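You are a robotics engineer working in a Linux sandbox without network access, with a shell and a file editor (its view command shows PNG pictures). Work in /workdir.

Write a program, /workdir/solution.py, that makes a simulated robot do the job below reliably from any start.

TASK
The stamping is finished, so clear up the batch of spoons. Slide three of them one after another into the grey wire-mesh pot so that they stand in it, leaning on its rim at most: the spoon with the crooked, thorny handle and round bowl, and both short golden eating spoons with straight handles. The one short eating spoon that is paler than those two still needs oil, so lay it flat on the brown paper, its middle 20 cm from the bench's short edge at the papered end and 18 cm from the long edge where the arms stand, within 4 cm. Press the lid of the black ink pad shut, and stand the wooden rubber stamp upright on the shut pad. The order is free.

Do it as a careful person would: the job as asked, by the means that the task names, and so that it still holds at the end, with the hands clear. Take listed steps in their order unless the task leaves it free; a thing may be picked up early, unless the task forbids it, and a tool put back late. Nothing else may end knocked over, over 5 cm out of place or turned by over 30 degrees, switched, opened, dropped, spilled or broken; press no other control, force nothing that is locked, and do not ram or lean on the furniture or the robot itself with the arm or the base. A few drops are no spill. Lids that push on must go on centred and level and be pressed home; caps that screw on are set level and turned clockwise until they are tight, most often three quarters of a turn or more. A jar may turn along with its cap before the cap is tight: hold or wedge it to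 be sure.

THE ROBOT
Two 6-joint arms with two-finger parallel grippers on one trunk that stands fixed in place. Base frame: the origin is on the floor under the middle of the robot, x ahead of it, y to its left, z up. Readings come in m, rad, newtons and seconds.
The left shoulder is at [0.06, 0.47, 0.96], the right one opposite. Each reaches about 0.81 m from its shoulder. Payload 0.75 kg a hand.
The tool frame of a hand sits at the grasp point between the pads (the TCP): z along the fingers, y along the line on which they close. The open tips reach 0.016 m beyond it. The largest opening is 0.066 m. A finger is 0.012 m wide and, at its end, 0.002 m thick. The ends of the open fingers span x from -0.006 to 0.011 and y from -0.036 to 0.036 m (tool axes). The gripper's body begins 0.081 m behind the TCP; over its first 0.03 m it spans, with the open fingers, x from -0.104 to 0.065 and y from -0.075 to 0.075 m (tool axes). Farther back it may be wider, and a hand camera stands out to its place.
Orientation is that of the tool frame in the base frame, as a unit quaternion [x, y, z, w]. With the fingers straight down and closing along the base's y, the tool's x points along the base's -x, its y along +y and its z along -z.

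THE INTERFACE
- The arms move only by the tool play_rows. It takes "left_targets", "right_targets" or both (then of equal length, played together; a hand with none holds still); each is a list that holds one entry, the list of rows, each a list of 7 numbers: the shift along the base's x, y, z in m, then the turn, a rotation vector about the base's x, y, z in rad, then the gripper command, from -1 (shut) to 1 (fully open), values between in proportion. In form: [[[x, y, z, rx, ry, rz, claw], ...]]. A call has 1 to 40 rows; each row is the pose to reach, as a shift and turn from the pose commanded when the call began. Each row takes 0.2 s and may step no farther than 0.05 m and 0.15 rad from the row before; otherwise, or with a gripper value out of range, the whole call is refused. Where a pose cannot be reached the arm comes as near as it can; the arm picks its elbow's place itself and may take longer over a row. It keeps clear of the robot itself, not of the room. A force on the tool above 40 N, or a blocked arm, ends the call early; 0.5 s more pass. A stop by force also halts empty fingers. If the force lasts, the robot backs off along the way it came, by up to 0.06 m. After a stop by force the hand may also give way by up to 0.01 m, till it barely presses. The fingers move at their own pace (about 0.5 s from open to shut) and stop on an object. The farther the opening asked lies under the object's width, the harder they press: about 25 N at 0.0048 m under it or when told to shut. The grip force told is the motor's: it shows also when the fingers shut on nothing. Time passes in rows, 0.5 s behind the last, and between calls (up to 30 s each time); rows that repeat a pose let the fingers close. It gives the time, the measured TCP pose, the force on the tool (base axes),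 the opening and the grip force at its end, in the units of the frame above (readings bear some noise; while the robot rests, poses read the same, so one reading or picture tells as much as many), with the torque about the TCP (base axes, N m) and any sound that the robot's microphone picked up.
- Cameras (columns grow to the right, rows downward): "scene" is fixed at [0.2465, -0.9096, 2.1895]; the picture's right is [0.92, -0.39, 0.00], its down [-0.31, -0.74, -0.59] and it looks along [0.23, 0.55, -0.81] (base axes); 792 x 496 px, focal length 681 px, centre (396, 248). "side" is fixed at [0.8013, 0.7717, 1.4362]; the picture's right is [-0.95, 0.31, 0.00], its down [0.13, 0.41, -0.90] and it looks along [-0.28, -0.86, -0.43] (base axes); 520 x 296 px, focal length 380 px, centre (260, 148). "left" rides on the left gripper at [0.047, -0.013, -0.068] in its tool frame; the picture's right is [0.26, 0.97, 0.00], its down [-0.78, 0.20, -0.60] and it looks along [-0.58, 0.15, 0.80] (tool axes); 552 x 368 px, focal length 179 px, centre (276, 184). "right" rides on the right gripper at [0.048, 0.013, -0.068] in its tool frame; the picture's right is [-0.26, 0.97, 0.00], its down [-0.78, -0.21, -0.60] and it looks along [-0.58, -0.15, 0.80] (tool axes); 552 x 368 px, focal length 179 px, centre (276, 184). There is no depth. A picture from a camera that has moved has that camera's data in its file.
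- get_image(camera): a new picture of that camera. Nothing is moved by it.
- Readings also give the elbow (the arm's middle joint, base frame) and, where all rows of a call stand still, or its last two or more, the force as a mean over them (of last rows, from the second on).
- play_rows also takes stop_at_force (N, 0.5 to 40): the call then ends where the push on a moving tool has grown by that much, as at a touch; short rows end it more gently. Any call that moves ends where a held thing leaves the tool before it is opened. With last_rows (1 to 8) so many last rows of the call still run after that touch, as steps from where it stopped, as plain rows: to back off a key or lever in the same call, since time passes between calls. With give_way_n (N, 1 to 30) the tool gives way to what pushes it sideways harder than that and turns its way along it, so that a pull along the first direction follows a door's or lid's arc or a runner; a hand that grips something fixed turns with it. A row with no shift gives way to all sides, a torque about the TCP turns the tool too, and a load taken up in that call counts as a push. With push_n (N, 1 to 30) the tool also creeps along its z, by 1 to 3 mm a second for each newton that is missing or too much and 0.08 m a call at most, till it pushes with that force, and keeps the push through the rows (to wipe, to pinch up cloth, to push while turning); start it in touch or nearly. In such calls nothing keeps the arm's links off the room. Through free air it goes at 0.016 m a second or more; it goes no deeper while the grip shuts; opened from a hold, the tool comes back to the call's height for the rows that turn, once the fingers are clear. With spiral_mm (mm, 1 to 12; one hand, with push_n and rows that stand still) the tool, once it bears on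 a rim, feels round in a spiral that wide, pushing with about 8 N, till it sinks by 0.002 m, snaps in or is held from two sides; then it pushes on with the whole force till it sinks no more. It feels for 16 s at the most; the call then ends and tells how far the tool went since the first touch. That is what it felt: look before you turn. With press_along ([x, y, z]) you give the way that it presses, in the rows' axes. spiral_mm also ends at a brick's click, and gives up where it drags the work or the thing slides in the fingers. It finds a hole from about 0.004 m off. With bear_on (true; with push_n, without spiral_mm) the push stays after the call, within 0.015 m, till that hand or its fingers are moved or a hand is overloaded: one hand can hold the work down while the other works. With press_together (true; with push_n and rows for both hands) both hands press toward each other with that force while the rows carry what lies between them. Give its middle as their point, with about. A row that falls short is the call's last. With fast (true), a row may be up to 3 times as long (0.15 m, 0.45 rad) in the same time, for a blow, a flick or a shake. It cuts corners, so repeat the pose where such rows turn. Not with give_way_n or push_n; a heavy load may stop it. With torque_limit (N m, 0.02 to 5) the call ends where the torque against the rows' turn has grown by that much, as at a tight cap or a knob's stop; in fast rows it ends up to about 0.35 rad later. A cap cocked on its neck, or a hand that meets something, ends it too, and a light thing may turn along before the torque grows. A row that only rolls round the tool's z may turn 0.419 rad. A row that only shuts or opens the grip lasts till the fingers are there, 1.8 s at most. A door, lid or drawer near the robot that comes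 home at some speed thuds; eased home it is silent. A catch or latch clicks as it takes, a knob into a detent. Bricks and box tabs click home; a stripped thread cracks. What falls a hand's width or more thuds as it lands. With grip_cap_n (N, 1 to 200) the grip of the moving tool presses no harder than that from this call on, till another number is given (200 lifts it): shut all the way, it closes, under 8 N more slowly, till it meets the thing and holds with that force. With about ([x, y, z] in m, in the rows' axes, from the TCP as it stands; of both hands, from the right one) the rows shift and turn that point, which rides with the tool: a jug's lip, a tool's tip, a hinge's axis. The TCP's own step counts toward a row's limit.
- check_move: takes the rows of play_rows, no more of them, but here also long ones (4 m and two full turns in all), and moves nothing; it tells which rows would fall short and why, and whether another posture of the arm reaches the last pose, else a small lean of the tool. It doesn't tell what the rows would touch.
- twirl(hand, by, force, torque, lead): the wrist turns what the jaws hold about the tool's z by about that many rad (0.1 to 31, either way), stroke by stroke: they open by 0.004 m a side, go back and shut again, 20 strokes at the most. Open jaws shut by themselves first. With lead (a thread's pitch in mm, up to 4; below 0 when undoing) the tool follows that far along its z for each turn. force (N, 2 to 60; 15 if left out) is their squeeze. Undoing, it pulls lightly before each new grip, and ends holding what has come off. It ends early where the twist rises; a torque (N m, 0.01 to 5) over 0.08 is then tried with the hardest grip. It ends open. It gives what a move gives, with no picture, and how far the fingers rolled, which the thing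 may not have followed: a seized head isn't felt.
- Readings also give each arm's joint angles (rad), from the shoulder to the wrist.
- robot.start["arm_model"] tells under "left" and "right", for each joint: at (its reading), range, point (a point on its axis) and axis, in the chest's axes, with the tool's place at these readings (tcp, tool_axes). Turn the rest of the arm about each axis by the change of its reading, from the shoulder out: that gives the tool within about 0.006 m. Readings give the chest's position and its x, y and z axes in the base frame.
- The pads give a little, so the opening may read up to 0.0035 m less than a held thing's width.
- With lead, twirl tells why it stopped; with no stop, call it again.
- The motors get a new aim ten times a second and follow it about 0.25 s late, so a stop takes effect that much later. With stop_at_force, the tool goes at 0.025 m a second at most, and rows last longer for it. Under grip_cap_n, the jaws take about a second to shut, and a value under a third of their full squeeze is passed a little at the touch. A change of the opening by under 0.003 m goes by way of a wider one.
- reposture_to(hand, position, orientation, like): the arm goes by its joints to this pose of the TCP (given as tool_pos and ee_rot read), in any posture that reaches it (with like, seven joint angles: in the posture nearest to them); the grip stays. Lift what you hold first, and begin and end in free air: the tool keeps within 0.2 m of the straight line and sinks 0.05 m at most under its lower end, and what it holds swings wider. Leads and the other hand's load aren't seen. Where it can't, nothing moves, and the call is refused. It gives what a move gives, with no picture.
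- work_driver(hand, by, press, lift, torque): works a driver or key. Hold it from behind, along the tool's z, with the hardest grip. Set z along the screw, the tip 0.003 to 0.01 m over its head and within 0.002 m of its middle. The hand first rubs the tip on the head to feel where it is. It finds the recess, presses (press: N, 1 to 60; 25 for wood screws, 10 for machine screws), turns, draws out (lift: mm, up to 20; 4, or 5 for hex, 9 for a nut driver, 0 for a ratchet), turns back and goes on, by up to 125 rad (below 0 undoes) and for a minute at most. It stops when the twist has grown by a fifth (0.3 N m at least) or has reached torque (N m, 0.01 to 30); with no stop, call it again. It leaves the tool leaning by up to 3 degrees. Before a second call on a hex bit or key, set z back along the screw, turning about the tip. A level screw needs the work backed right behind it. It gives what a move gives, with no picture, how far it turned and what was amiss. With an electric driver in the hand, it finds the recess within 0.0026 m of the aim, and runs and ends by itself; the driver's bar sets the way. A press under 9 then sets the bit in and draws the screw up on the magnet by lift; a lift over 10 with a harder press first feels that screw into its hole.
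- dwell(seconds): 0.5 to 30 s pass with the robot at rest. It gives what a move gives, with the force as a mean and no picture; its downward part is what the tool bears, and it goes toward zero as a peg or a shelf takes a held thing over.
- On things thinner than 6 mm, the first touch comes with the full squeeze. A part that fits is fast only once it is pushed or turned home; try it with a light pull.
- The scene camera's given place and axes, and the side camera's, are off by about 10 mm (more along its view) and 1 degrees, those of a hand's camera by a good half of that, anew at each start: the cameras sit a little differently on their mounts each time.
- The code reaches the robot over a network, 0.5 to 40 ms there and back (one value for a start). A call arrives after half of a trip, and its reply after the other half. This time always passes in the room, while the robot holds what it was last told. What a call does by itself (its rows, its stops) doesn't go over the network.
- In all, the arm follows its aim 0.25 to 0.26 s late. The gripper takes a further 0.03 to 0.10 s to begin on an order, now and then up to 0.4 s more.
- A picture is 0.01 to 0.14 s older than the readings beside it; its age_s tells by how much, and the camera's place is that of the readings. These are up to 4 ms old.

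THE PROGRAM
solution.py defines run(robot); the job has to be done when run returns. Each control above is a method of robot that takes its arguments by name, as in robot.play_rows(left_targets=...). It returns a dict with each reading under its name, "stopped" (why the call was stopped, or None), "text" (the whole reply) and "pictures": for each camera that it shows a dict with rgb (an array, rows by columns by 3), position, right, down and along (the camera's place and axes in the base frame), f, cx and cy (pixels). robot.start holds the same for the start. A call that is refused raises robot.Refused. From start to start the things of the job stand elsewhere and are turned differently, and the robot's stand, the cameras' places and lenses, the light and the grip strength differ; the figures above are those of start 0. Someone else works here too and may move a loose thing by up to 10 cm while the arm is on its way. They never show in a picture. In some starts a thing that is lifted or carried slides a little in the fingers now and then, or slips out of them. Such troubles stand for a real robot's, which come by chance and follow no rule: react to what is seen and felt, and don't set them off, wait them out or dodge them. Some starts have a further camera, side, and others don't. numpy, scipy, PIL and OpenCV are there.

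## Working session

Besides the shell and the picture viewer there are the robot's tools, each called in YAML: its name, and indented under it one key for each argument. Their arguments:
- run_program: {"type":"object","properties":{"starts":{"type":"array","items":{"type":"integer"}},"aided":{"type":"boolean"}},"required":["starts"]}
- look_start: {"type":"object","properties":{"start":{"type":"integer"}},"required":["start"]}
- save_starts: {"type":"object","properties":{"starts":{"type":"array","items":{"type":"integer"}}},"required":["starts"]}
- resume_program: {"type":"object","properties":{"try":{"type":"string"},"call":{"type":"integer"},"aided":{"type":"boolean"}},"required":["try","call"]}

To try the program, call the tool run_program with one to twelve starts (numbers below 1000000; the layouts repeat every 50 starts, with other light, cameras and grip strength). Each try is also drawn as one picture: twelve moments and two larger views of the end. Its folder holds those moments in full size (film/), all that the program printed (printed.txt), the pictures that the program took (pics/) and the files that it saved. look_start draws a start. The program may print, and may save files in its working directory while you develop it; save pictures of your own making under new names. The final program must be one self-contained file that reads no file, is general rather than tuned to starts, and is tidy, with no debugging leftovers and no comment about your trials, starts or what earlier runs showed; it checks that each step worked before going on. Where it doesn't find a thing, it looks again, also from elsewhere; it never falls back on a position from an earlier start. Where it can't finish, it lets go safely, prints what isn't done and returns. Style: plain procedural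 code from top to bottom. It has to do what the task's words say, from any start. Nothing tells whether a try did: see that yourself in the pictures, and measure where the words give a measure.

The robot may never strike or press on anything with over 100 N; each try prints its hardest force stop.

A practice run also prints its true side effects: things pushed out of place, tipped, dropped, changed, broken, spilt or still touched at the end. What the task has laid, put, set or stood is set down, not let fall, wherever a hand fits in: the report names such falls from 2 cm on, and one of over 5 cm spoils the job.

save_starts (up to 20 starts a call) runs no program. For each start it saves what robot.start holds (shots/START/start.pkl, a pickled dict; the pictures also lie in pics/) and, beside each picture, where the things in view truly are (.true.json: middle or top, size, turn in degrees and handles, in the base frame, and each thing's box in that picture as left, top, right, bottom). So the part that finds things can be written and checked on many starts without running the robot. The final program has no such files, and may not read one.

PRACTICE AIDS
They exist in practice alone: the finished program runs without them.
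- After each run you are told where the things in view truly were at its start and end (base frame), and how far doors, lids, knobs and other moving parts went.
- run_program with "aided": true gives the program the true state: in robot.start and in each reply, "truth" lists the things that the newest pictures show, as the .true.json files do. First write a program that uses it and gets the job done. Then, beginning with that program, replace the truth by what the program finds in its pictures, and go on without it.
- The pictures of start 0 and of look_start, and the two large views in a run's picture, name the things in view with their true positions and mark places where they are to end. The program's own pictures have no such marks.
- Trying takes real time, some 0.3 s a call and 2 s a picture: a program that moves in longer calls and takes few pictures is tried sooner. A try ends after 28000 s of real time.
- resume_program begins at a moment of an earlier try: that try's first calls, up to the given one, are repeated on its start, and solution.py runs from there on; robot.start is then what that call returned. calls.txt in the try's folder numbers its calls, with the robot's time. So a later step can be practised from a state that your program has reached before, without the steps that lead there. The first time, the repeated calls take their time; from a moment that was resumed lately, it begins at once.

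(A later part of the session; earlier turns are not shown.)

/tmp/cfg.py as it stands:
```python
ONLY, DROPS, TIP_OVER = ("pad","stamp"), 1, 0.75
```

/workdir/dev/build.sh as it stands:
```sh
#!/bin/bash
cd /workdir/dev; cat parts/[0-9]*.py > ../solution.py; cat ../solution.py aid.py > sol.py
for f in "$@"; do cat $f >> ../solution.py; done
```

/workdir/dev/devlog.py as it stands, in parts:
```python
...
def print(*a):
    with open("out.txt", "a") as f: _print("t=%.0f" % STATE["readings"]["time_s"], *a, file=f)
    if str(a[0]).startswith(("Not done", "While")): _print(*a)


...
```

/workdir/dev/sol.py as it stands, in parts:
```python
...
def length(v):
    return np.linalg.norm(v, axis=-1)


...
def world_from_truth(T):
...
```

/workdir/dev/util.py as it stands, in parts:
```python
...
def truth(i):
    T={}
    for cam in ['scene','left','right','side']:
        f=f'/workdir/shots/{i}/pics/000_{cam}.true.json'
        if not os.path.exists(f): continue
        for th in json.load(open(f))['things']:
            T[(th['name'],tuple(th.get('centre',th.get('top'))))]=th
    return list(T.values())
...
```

```bash
cat /tmp/bash_jobs.1000/b185524ab8e0/rc 2>/dev/null; cat /tmp/f1.txt /tmp/f2.txt; ps aux | grep t_find | head -3
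```

```text
0
023_start14 bott 0.00[-2 2 0] pad 0.55[-3 2 1] pot 0.43[1 1 7] stam 0.68[-1 1 179] thor 0.60[2 2 1] gold 0.80[3 -0 1] othe 0.65[0 1 1] pale 0.75[2 0 1] lid 1.72 40s
023_start15 bott 0.00[11 0 0] pad 0.53[7 -3 1] pot 0.37[6 -2 -6] stam 0.65[7 -1 -179] thor 0.60[6 -1 1] gold 0.78[6 -3 0] othe 0.74[5 -2 -0] pale 0.73[6 -3 0] lid 1.75 41s
023_start46 bott 0.00[5 6 0] pad 0.57[0 4 1] pot 0.39[1 3 -4] stam 0.65[0 4 -0] thor 0.62[3 6 1] gold 0.76[4 3 1] othe 0.71[2 5 1] pale 0.73[3 4 -0] lid 1.75 48s
023_start48 bott 0.00[9 -8 0] pad 0.51[3 -4 -0] pot 0.40[2 -4 0] stam 0.62[2 -3 -0] thor 0.57[2 -4 0] gold 0.77[2 -6 0] othe 0.71[4 -5 -1] pale 0.71[2 -7 0] lid 1.75 46s
024_start16 bott 0.00[3 -4 0] pad 0.44[-1 -2 -0] pot 0.42[-3 -2 -5] stam 0.65[-1 -1 178] thor 0.63[-2 1 1] gold 0.80[-1 -1 0] othe 0.65[-1 -1 0] pale 0.75[-1 -1 0] lid 1.79 47s
024_start17 bott 0.00[3 -2 0] pad 0.49[2 4 -0] pot 0.40[5 4 1] stam 0.68[3 3 180] thor 0.59[6 6 1] gold 0.77[9 2 1] othe 0.66[3 4 1] pale 0.71[10 2 1] lid 1.75 50s
024_start19 bott 0.00[0 2 0] pad 0.53[-3 3 0] pot 0.43[-2 2 -5] stam 0.60[-3 2 -177] thor 0.56[-2 4 1] gold 0.76[-1 2 0] othe 0.61[-3 3 1] pale 0.70[-0 2 1] lid 1.75 50s
025_start19 bott 0.00[0 2 0] pad 0.52[-4 3 -0] pot 0.43[-2 3 -2] stam 0.60[-4 2 -179] thor 0.56[-1 4 1] gold 0.76[-0 2 1] othe 0.61[-4 4 1] pale 0.70[0 2 1] lid 1.75 52s
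025_start20 bott 0.00[7 0 0] pad 0.37[-1 -1 4] pot 0.48[2 0 0] stam 0.56[3 -1 -0] thor 0.56[3 1 1] gold 0.77[3 -1 1] othe 0.62[3 -1 -0] pale 0.68[3 -1 0] lid 1.75 52s
025_start21 bott 0.00[11 -2 0] pad 0.53[5 -1 -0] pot 0.42[4 -2 5] stam 0.62[4 -2 -171] thor 0.61[3 -2 1] gold 0.82[4 -4 0] othe 0.64[5 -1 1] pale 0.75[2 -3 0] lid 1.68 49s
025_start22 bott 0.00[6 6 0] pad 0.55[-0 1 -0] pot 0.38[1 1 -4] stam 0.66[1 1 -2] thor 0.63[1 4 1] gold 0.81[2 2 0] othe 0.63[2 3 0] pale 0.77[2 2 0] lid 1.68 48s
013_start1 bott 0.00[6 12 0] pad 0.57[2 6 1] pot 0.37[4 7 -7] stam 0.63[3 6 -2] thor 0.63[6 9 1] gold 0.83[8 7 1] othe 0.68[5 8 1] pale 0.77[8 6 1] lid 1.75 39s
013_start10 bott 0.00[-1 0 0] pad 0.49[-6 5 1] pot 0.32[-4 3 2] stam 0.65[-5 3 178] thor 0.63[-3 6 1] gold 0.81[-2 2 1] othe 0.61[-5 5 1] pale 0.76[-1 1 1] lid 1.75 42s
013_start11 bott 0.00[9 -4 0] pad 0.57[2 0 0] pot 0.38[2 -2 -1] stam 0.67[1 -0 2] thor 0.63[4 -1 1] gold 0.81[4 -5 1] othe 0.67[4 -1 -0] pale 0.76[4 -5 0] lid 1.75 47s
013_start4 bott 0.00[-2 0 0] pad 0.54[-5 4 0] pot 0.35[-5 0 7] stam 0.61[-7 4 -1] thor 0.62[-4 3 1] gold 0.81[-3 0 1] othe 0.70[-5 3 0] pale 0.77[-3 -0 1] lid 1.75 49s
013_start5 bott 0.00[3 0 0] pad 0.46[-3 7 0] pot 0.36[0 5 2] stam 0.64[-2 5 179] thor 0.62[0 7 1] gold 0.83[1 4 1] othe 0.71[-0 5 0] pale 0.74[1 4 0] lid 1.72 49s
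013_start7 bott 0.00[-4 2 0] pad 0.56[-5 3 1] pot 0.37[-0 3 1] stam 0.63[-3 3 -178] thor 0.61[3 6 1] gold 0.80[4 2 1] othe 0.73[-1 5 1] pale 0.75[5 2 1] lid 1.72 50s
014_start1 bott 0.00[6 12 0] pad 0.57[2 6 0] pot 0.37[4 7 7] stam 0.62[4 6 1] thor 0.63[6 9 1] gold 0.83[7 7 1] othe 0.68[5 8 0] pale 0.77[8 7 0] lid 1.75 51s
014_start12 bott 0.00[-2 2 0] pad 0.45[-6 4 0] pot 0.36[-4 3 -7] stam 0.69[-5 4 2] thor 0.64[-4 6 1] gold 0.82[-3 5 1] othe 0.76[-4 5 1] pale 0.80[-2 4 0] lid 1.75 52s
014_start4 bott 0.00[-2 4 0] pad 0.54[-5 4 0] pot 0.36[-5 1 4] stam 0.61[-6 4 -2] thor 0.62[-4 4 1] gold 0.81[-3 1 1] othe 0.70[-5 3 0] pale 0.76[-2 1 1] lid 1.75 52s
014_start8 bott 0.00[4 4 0] pad 0.47[-2 2 1] pot 0.38[-1 1 -4] stam 0.58[-1 1 -180] thor 0.63[-0 4 1] gold 0.81[1 1 1] othe 0.58[-1 2 1] pale 0.79[2 2 0] lid 1.68 50s
015_start18 bott 0.00[14 -2 0] pad 0.48[7 -2 -2] pot 0.40[4 -2 7] stam 0.62[9 -2 -0] thor 0.62[3 -3 -0] gold 0.79[2 -3 -1] othe 0.64[6 -3 -1] pale 0.74[2 -3 -0] lid 1.72 48s
015_start28 bott 0.00[7 -8 0] pad 0.37[-1 -4 -1] pot 0.42[-1 -4 -2] stam 0.64[-1 -4 0] thor 0.61[-1 -4 1] gold 0.79[-1 -6 0] othe 0.63[-1 -3 -0] pale 0.73[-1 -6 0] lid 1.68 45s
015_start40 bott 0.00[-2 -2 0] pad 0.54[-1 5 -0] pot 0.46[2 5 -3] stam 0.70[0 2 179] thor 0.62[4 4 2] gold 0.76[5 5 1] othe 0.67[3 6 1] pale 0.76[8 5 1] lid 1.75 49s
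015_start46 bott 0.00[5 2 0] pad 0.59[-0 4 1] pot 0.39[1 4 -5] stam 0.64[0 4 0] thor 0.61[3 6 1] gold 0.76[4 3 1] othe 0.70[1 6 1] pale 0.72[3 4 -0] lid 1.75 48s
015_start48 bott 0.00[9 -8 0] pad 0.51[3 -4 -0] pot 0.40[2 -4 6] stam 0.62[2 -3 180] thor 0.57[1 -4 0] gold 0.77[2 -6 -0] othe 0.70[3 -5 -1] pale 0.71[2 -7 0] lid 1.75 50s
015_start7 bott 0.00[0 2 0] pad 0.57[-3 2 1] pot 0.39[1 3 4] stam 0.64[-1 2 -178] thor 0.61[2 6 1] gold 0.81[4 3 1] othe 0.73[0 5 1] pale 0.74[6 3 1] lid 1.72 51s
agent     7323  0.0  0.0   4320  2680 ?        S    08:54   0:00 grep t_find
```

```bash
cd /workdir/dev; grep -n "pump" aid.py; cat > /tmp/e.py <<'E'
from util import *
import sol as S
for s in range(50):
    T=truth(s); W=S.world_from_truth(T)
    b=W['bottle']['place'] if 'bottle' in W else None
    if b is None: print(s,'nobottle'); continue
    print(s,'%.0f/%.0f'%tuple(1000*S.length(W[k]['place']-b) if k in W else -1 for k in ('pad','stamp')),end='  ')
E
python3 - < /tmp/e.py
```

```text
21:        if name == "oil pump": W["bottle"] = {"kind": "bottle", "place": on_bench(c - (0.029, 0, 0)), "axes": np.eye(3)}
0 201/361  1 141/400  2 109/212  3 247/217  4 254/209  5 269/197  6 129/173  7 218/380  8 157/219  9 190/223  10 190/188  11 221/215  12 247/319  13 254/273  14 217/306  15 188/336  16 111/177  17 187/359  18 207/134  19 171/247  20 109/137  21 267/179  22 201/190  23 232/149  24 165/208  25 256/395  26 216/364  27 270/255  28 155/258  29 160/168  30 251/144  31 262/199  32 265/170  33 156/174  34 300/126  35 183/200  36 204/337  37 157/300  38 206/319  39 265/147  40 185/202  41 203/206  42 189/140  43 208/331  44 137/339  45 262/293  46 196/278  47 132/239  48 183/323  49 221/198  
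```

```bash
cd /workdir/dev && sed -i 's/c - (0.029, 0, 0)/c - (0.024, 0, 0)/' aid.py && ./build.sh && export OMP_NUM_THREADS=1 OPENBLAS_NUM_THREADS=1; (timeout 560 python3 t_order.py 20 2 47 34 42 24 29 > /tmp/f1.txt 2>&1 &  timeout 560 python3 t_order.py 16 6 44 18 33 30 37 > /tmp/f2.txt 2>&1; wait); cat /tmp/f1.txt /tmp/f2.txt
```

```text
20 paL10 goL15 otR16 thR15 paR25 stL33 
2 paL10 goR11 otR14 thR16 paR31 stL36 
47 paL15 goL~21 [0.32, -0.43, 0.12, 0.17, 0.01]>[-0.11, 0.08, -1.23]21 goL15 otR15 thR17 paR31 stL43 
34 paL14 goL~27 [0.76, -0.31, -0.07, -0.03, 0.01]>[-0.02, 0.04, 0.78]28 otR16 goL15 thR14 paR30 stL38 
42 paL15 goL~25 [0.72, -0.34, 0.08, 0.04, 0.01]>[-0.07, 0.06, -0.5]26 goL16 otR17 thR14 paR24 stL35 
24 paL15 otR16 goR16 thR14 paR27 stL46 
29 paL15 goL7 otR17 thR13 paR21 stL42 
16 paL15 goL9 otR15 thR10 paR21 stL36 
6 paL17 goL~26 [0.66, -0.33, -0.05, -0.03, 0.01]>[-0.06, 0.03, 0.87]27 goL15 otR14 thR17 paR20 stL29 
44 paL15 goL15 otR13 thR16 paR26 stL24 
18 paL15 goL~14 [-0.41, 0.55, 0.04, -0.33, 0.02]>[-0.07, -0.0, -0.08]14 goL16 otR15 thR15 paR31 stL37 
33 paL15 goL~27 [-0.34, -0.31, 0.0, 0.0, 0.01]>[-0.07, 0.0, 1.48]27 goL16 otR18 thR15 paR31 stL39 
30 paL14 otR16 goL7 thR17 paR27 stL49 
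37 paL15 goL~21 [-0.56, -0.5, -0.06, -0.13, -0.04]>[-0.09, 0.03, 0.87]22 goL15 otR14 thR14 paR30 stL48 
```

```bash
cd /workdir/dev && ./build.sh && grep -c "dev:" ../solution.py
```

```text
0
```

run_program:
  starts: [70,73,74,79]

```text
start 70: the program ran to its end; ended at 454 s after 224 calls; force stops 0; side effects: none; picture: runs/026_start70/film.png
truly, at the start (base frame, m): round thorn spoon middle [0.581, -0.07, 0.889], turned 162.0 degrees; brush pot top [0.476, 0.052, 0.884], turned 11.0 degrees; finished eating spoon middle [0.49, 0.161, 0.886], turned 0.0 degrees; finished eating spoon middle [0.49, -0.159, 0.886], turned 0.0 degrees; sanded eating spoon middle [0.49, -0.219, 0.886], turned 0.0 degrees; papered oiling area top [0.73, -0.02, 0.88], turned 90.0 degrees; ink pad lid middle [0.457, 0.393, 0.925], turned to 102.5 degrees (shut 0.0, open 180.0); rubber stamp middle [0.407, 0.368, 0.919], turned 75.0 degrees; ink pad middle [0.505, 0.409, 0.889], turned 107.0 degrees; oil pump middle [0.474, 0.5, 1.074], slid to -0.0 (shut 0.0, open 0.013); brush pot middle [0.476, 0.052, 0.929], turned 11.0 degrees; oil jar middle [0.687, 0.175, 0.912], turned 52.0 degrees
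truly, at the end (base frame, m): round thorn spoon middle [0.46, 0.073, 0.976], turned 97.0 degrees; brush pot top [0.476, 0.053, 0.884], turned 10.0 degrees; finished eating spoon middle [0.49, 0.055, 0.958], turned 8.0 degrees; finished eating spoon middle [0.478, 0.077, 0.964], turned 30.0 degrees; sanded eating spoon middle [0.474, -0.061, 0.886], turned -147.0 degrees; papered oiling area top [0.73, -0.02, 0.88], turned 90.0 degrees; ink pad lid middle [0.508, 0.41, 0.896], turned to -0.0 degrees (shut 0.0, open 180.0); rubber stamp middle [0.514, 0.41, 0.938], turned 80.0 degrees; ink pad middle [0.508, 0.41, 0.889], turned 108.0 degrees; oil pump middle [0.474, 0.5, 1.074], slid to -0.0 (shut 0.0, open 0.013); warming plate plug middle [0.365, 0.76, 0.975], turned 90.0 degrees
truly, parts that move: ink pad lid turns from 0 (shut) to 180 (open) degrees: 102.5 at the start, -0 to 102.5 on the way, -0 at the end; oil pump slides from 0 (shut) to 13 (open) mm: -0 at the start, -0 to -0 on the way, -0 at the end

start 73: the program ran to its end; ended at 491 s after 231 calls; force stops 0; side effects: none; picture: runs/026_start73/film.png
truly, at the start (base frame, m): round thorn spoon middle [0.581, -0.12, 0.889], turned 162.0 degrees; brush pot top [0.366, 0.022, 0.884], turned -65.0 degrees; finished eating spoon middle [0.49, 0.11, 0.886], turned 0.0 degrees; finished eating spoon middle [0.49, -0.21, 0.886], turned 0.0 degrees; sanded eating spoon middle [0.49, -0.27, 0.886], turned 0.0 degrees; papered oiling area top [0.73, -0.07, 0.88], turned 90.0 degrees; ink pad lid middle [0.492, 0.24, 0.924], turned to 100.5 degrees (shut 0.0, open 180.0); rubber stamp middle [0.422, 0.303, 0.919], turned -104.0 degrees; ink pad middle [0.541, 0.238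, 0.887], turned 88.0 degrees; brush pot middle [0.366, 0.022, 0.929], turned -65.0 degrees; oil pump middle [0.475, 0.45, 1.074], slid to -0.0 (shut 0.0, open 0.013); oil jar middle [0.687, 0.125, 0.912], turned 52.0 degrees
truly, at the end (base frame, m): round thorn spoon middle [0.374, 0.04, 0.977], turned 49.0 degrees; brush pot top [0.364, 0.019, 0.884], turned -65.0 degrees; finished eating spoon middle [0.383, 0.024, 0.96], turned -22.0 degrees; finished eating spoon middle [0.36, 0.003, 0.959], turned -135.0 degrees; sanded eating spoon middle [0.473, -0.108, 0.886], turned -127.0 degrees; papered oiling area top [0.73, -0.07, 0.88], turned 90.0 degrees; ink pad lid middle [0.545, 0.237, 0.895], turned to -0.0 degrees (shut 0.0, open 180.0); rubber stamp middle [0.545, 0.236, 0.936], turned 148.0 degrees; ink pad middle [0.545, 0.237, 0.887], turned 88.0 degrees; oil pump middle [0.475, 0.45, 1.074], slid to -0.0 (shut 0.0, open 0.013); warming plate cord middle [0.401, 0.662, 0.894]; brush pot middle [0.364, 0.019, 0.929], turned -65.0 degrees
truly, parts that move: ink pad lid turns from 0 (shut) to 180 (open) degrees: 100.5 at the start, -0 to 100.5 on the way, -0 at the end; oil pump slides from 0 (shut) to 13 (open) mm: -0 at the start, -0 to -0 on the way, -0 at the end

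start 74: the program ran to its end; ended at 488 s after 222 calls; force stops 0; side effects: none; picture: runs/026_start74/film.png
truly, at the start (base frame, m): round thorn spoon middle [0.581, -0.17, 0.889], turned 162.0 degrees; brush pot top [0.383, -0.119, 0.884], turned -44.0 degrees; finished eating spoon middle [0.516, 0.056, 0.886], turned -118.0 degrees; finished eating spoon middle [0.49, -0.26, 0.886], turned 0.0 degrees; sanded eating spoon middle [0.505, -0.327, 0.886], turned 172.0 degrees; papered oiling area top [0.73, -0.12, 0.88], turned 90.0 degrees; ink pad lid middle [0.44, 0.215, 0.924], turned to 100.5 degrees (shut 0.0, open 180.0); rubber stamp middle [0.342, 0.22, 0.919], turned 12.0 degrees; ink pad middle [0.483, 0.239, 0.887], turned 119.0 degrees; brush pot middle [0.383, -0.119, 0.929], turned -44.0 degrees; oil pump middle [0.475, 0.4, 1.074], slid to -0.0 (shut 0.0, open 0.013)
truly, at the end (base frame, m): round thorn spoon middle [0.408, -0.142, 0.973], turned -11.0 degrees; brush pot top [0.382, -0.115, 0.884], turned -45.0 degrees; finished eating spoon middle [0.394, -0.094, 0.965], turned 31.0 degrees; finished eating spoon middle [0.397, -0.114, 0.958], turned -2.0 degrees; sanded eating spoon middle [0.484, -0.176, 0.886], turned -82.0 degrees; papered oiling area top [0.73, -0.12, 0.88], turned 90.0 degrees; ink pad lid middle [0.485, 0.238, 0.895], turned to -0.0 degrees (shut 0.0, open 180.0); rubber stamp middle [0.489, 0.235, 0.936], turned 50.0 degrees; ink pad middle [0.486, 0.238, 0.887], turned 119.0 degrees; oil pump middle [0.475, 0.4, 1.074], slid to -0.0 (shut 0.0, open 0.013); brush pot middle [0.382, -0.115, 0.929], turned -45.0 degrees; warming plate cord middle [0.401, 0.612, 0.894]; oil warming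 pan middle [0.605, 0.625, 1.02], turned 90.0 degrees
truly, parts that move: ink pad lid turns from 0 (shut) to 180 (open) degrees: 100.5 at the start, -0 to 100.5 on the way, -0 at the end; oil pump slides from 0 (shut) to 13 (open) mm: -0 at the start, -0 to -0 on the way, -0 at the end

start 79: the program ran to its end; ended at 447 s after 219 calls; force stops 0; side effects: none; picture: runs/026_start79/film.png
truly, at the start (base frame, m): round thorn spoon middle [0.581, -0.12, 0.889], turned 162.0 degrees; brush pot top [0.406, -0.019, 0.884], turned 64.0 degrees; finished eating spoon middle [0.514, 0.11, 0.886], turned -10.0 degrees; finished eating spoon middle [0.49, -0.21, 0.886], turned 0.0 degrees; sanded eating spoon middle [0.49, -0.27, 0.886], turned 0.0 degrees; papered oiling area top [0.73, -0.07, 0.88], turned 90.0 degrees; ink pad lid middle [0.498, 0.272, 0.924], turned to 100.5 degrees (shut 0.0, open 180.0); rubber stamp middle [0.355, 0.309, 0.919], turned -63.0 degrees; ink pad middle [0.527, 0.312, 0.887], turned 144.0 degrees; brush pot middle [0.406, -0.019, 0.929], turned 64.0 degrees; oil pump middle [0.475, 0.45, 1.074], slid to -0.0 (shut 0.0, open 0.013); oil jar middle [0.687, 0.125, 0.912], turned 52.0 degrees
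truly, at the end (base frame, m): round thorn spoon middle [0.412, -0.056, 0.975], turned -42.0 degrees; brush pot top [0.406, -0.019, 0.884], turned 65.0 degrees; finished eating spoon middle [0.424, -0.018, 0.959], turned -32.0 degrees; finished eating spoon middle [0.413, -0.034, 0.962], turned -38.0 degrees; sanded eating spoon middle [0.484, -0.115, 0.886], turned -101.0 degrees; papered oiling area top [0.73, -0.07, 0.88], turned 90.0 degrees; ink pad lid middle [0.528, 0.311, 0.895], turned to -0.0 degrees (shut 0.0, open 180.0); rubber stamp middle [0.528, 0.311, 0.936], turned -12.0 degrees; ink pad middle [0.528, 0.312, 0.887], turned 143.0 degrees; oil pump middle [0.475, 0.45, 1.074], slid to -0.0 (shut 0.0, open 0.013); warming plate cord middle [0.401, 0.662, 0.894]
truly, parts that move: ink pad lid turns from 0 (shut) to 180 (open) degrees: 100.5 at the start, -0 to 100.5 on the way, -0 at the end; oil pump slides from 0 (shut) to 13 (open) mm: -0 at the start, -0 to -0 on the way, -0 at the end
```

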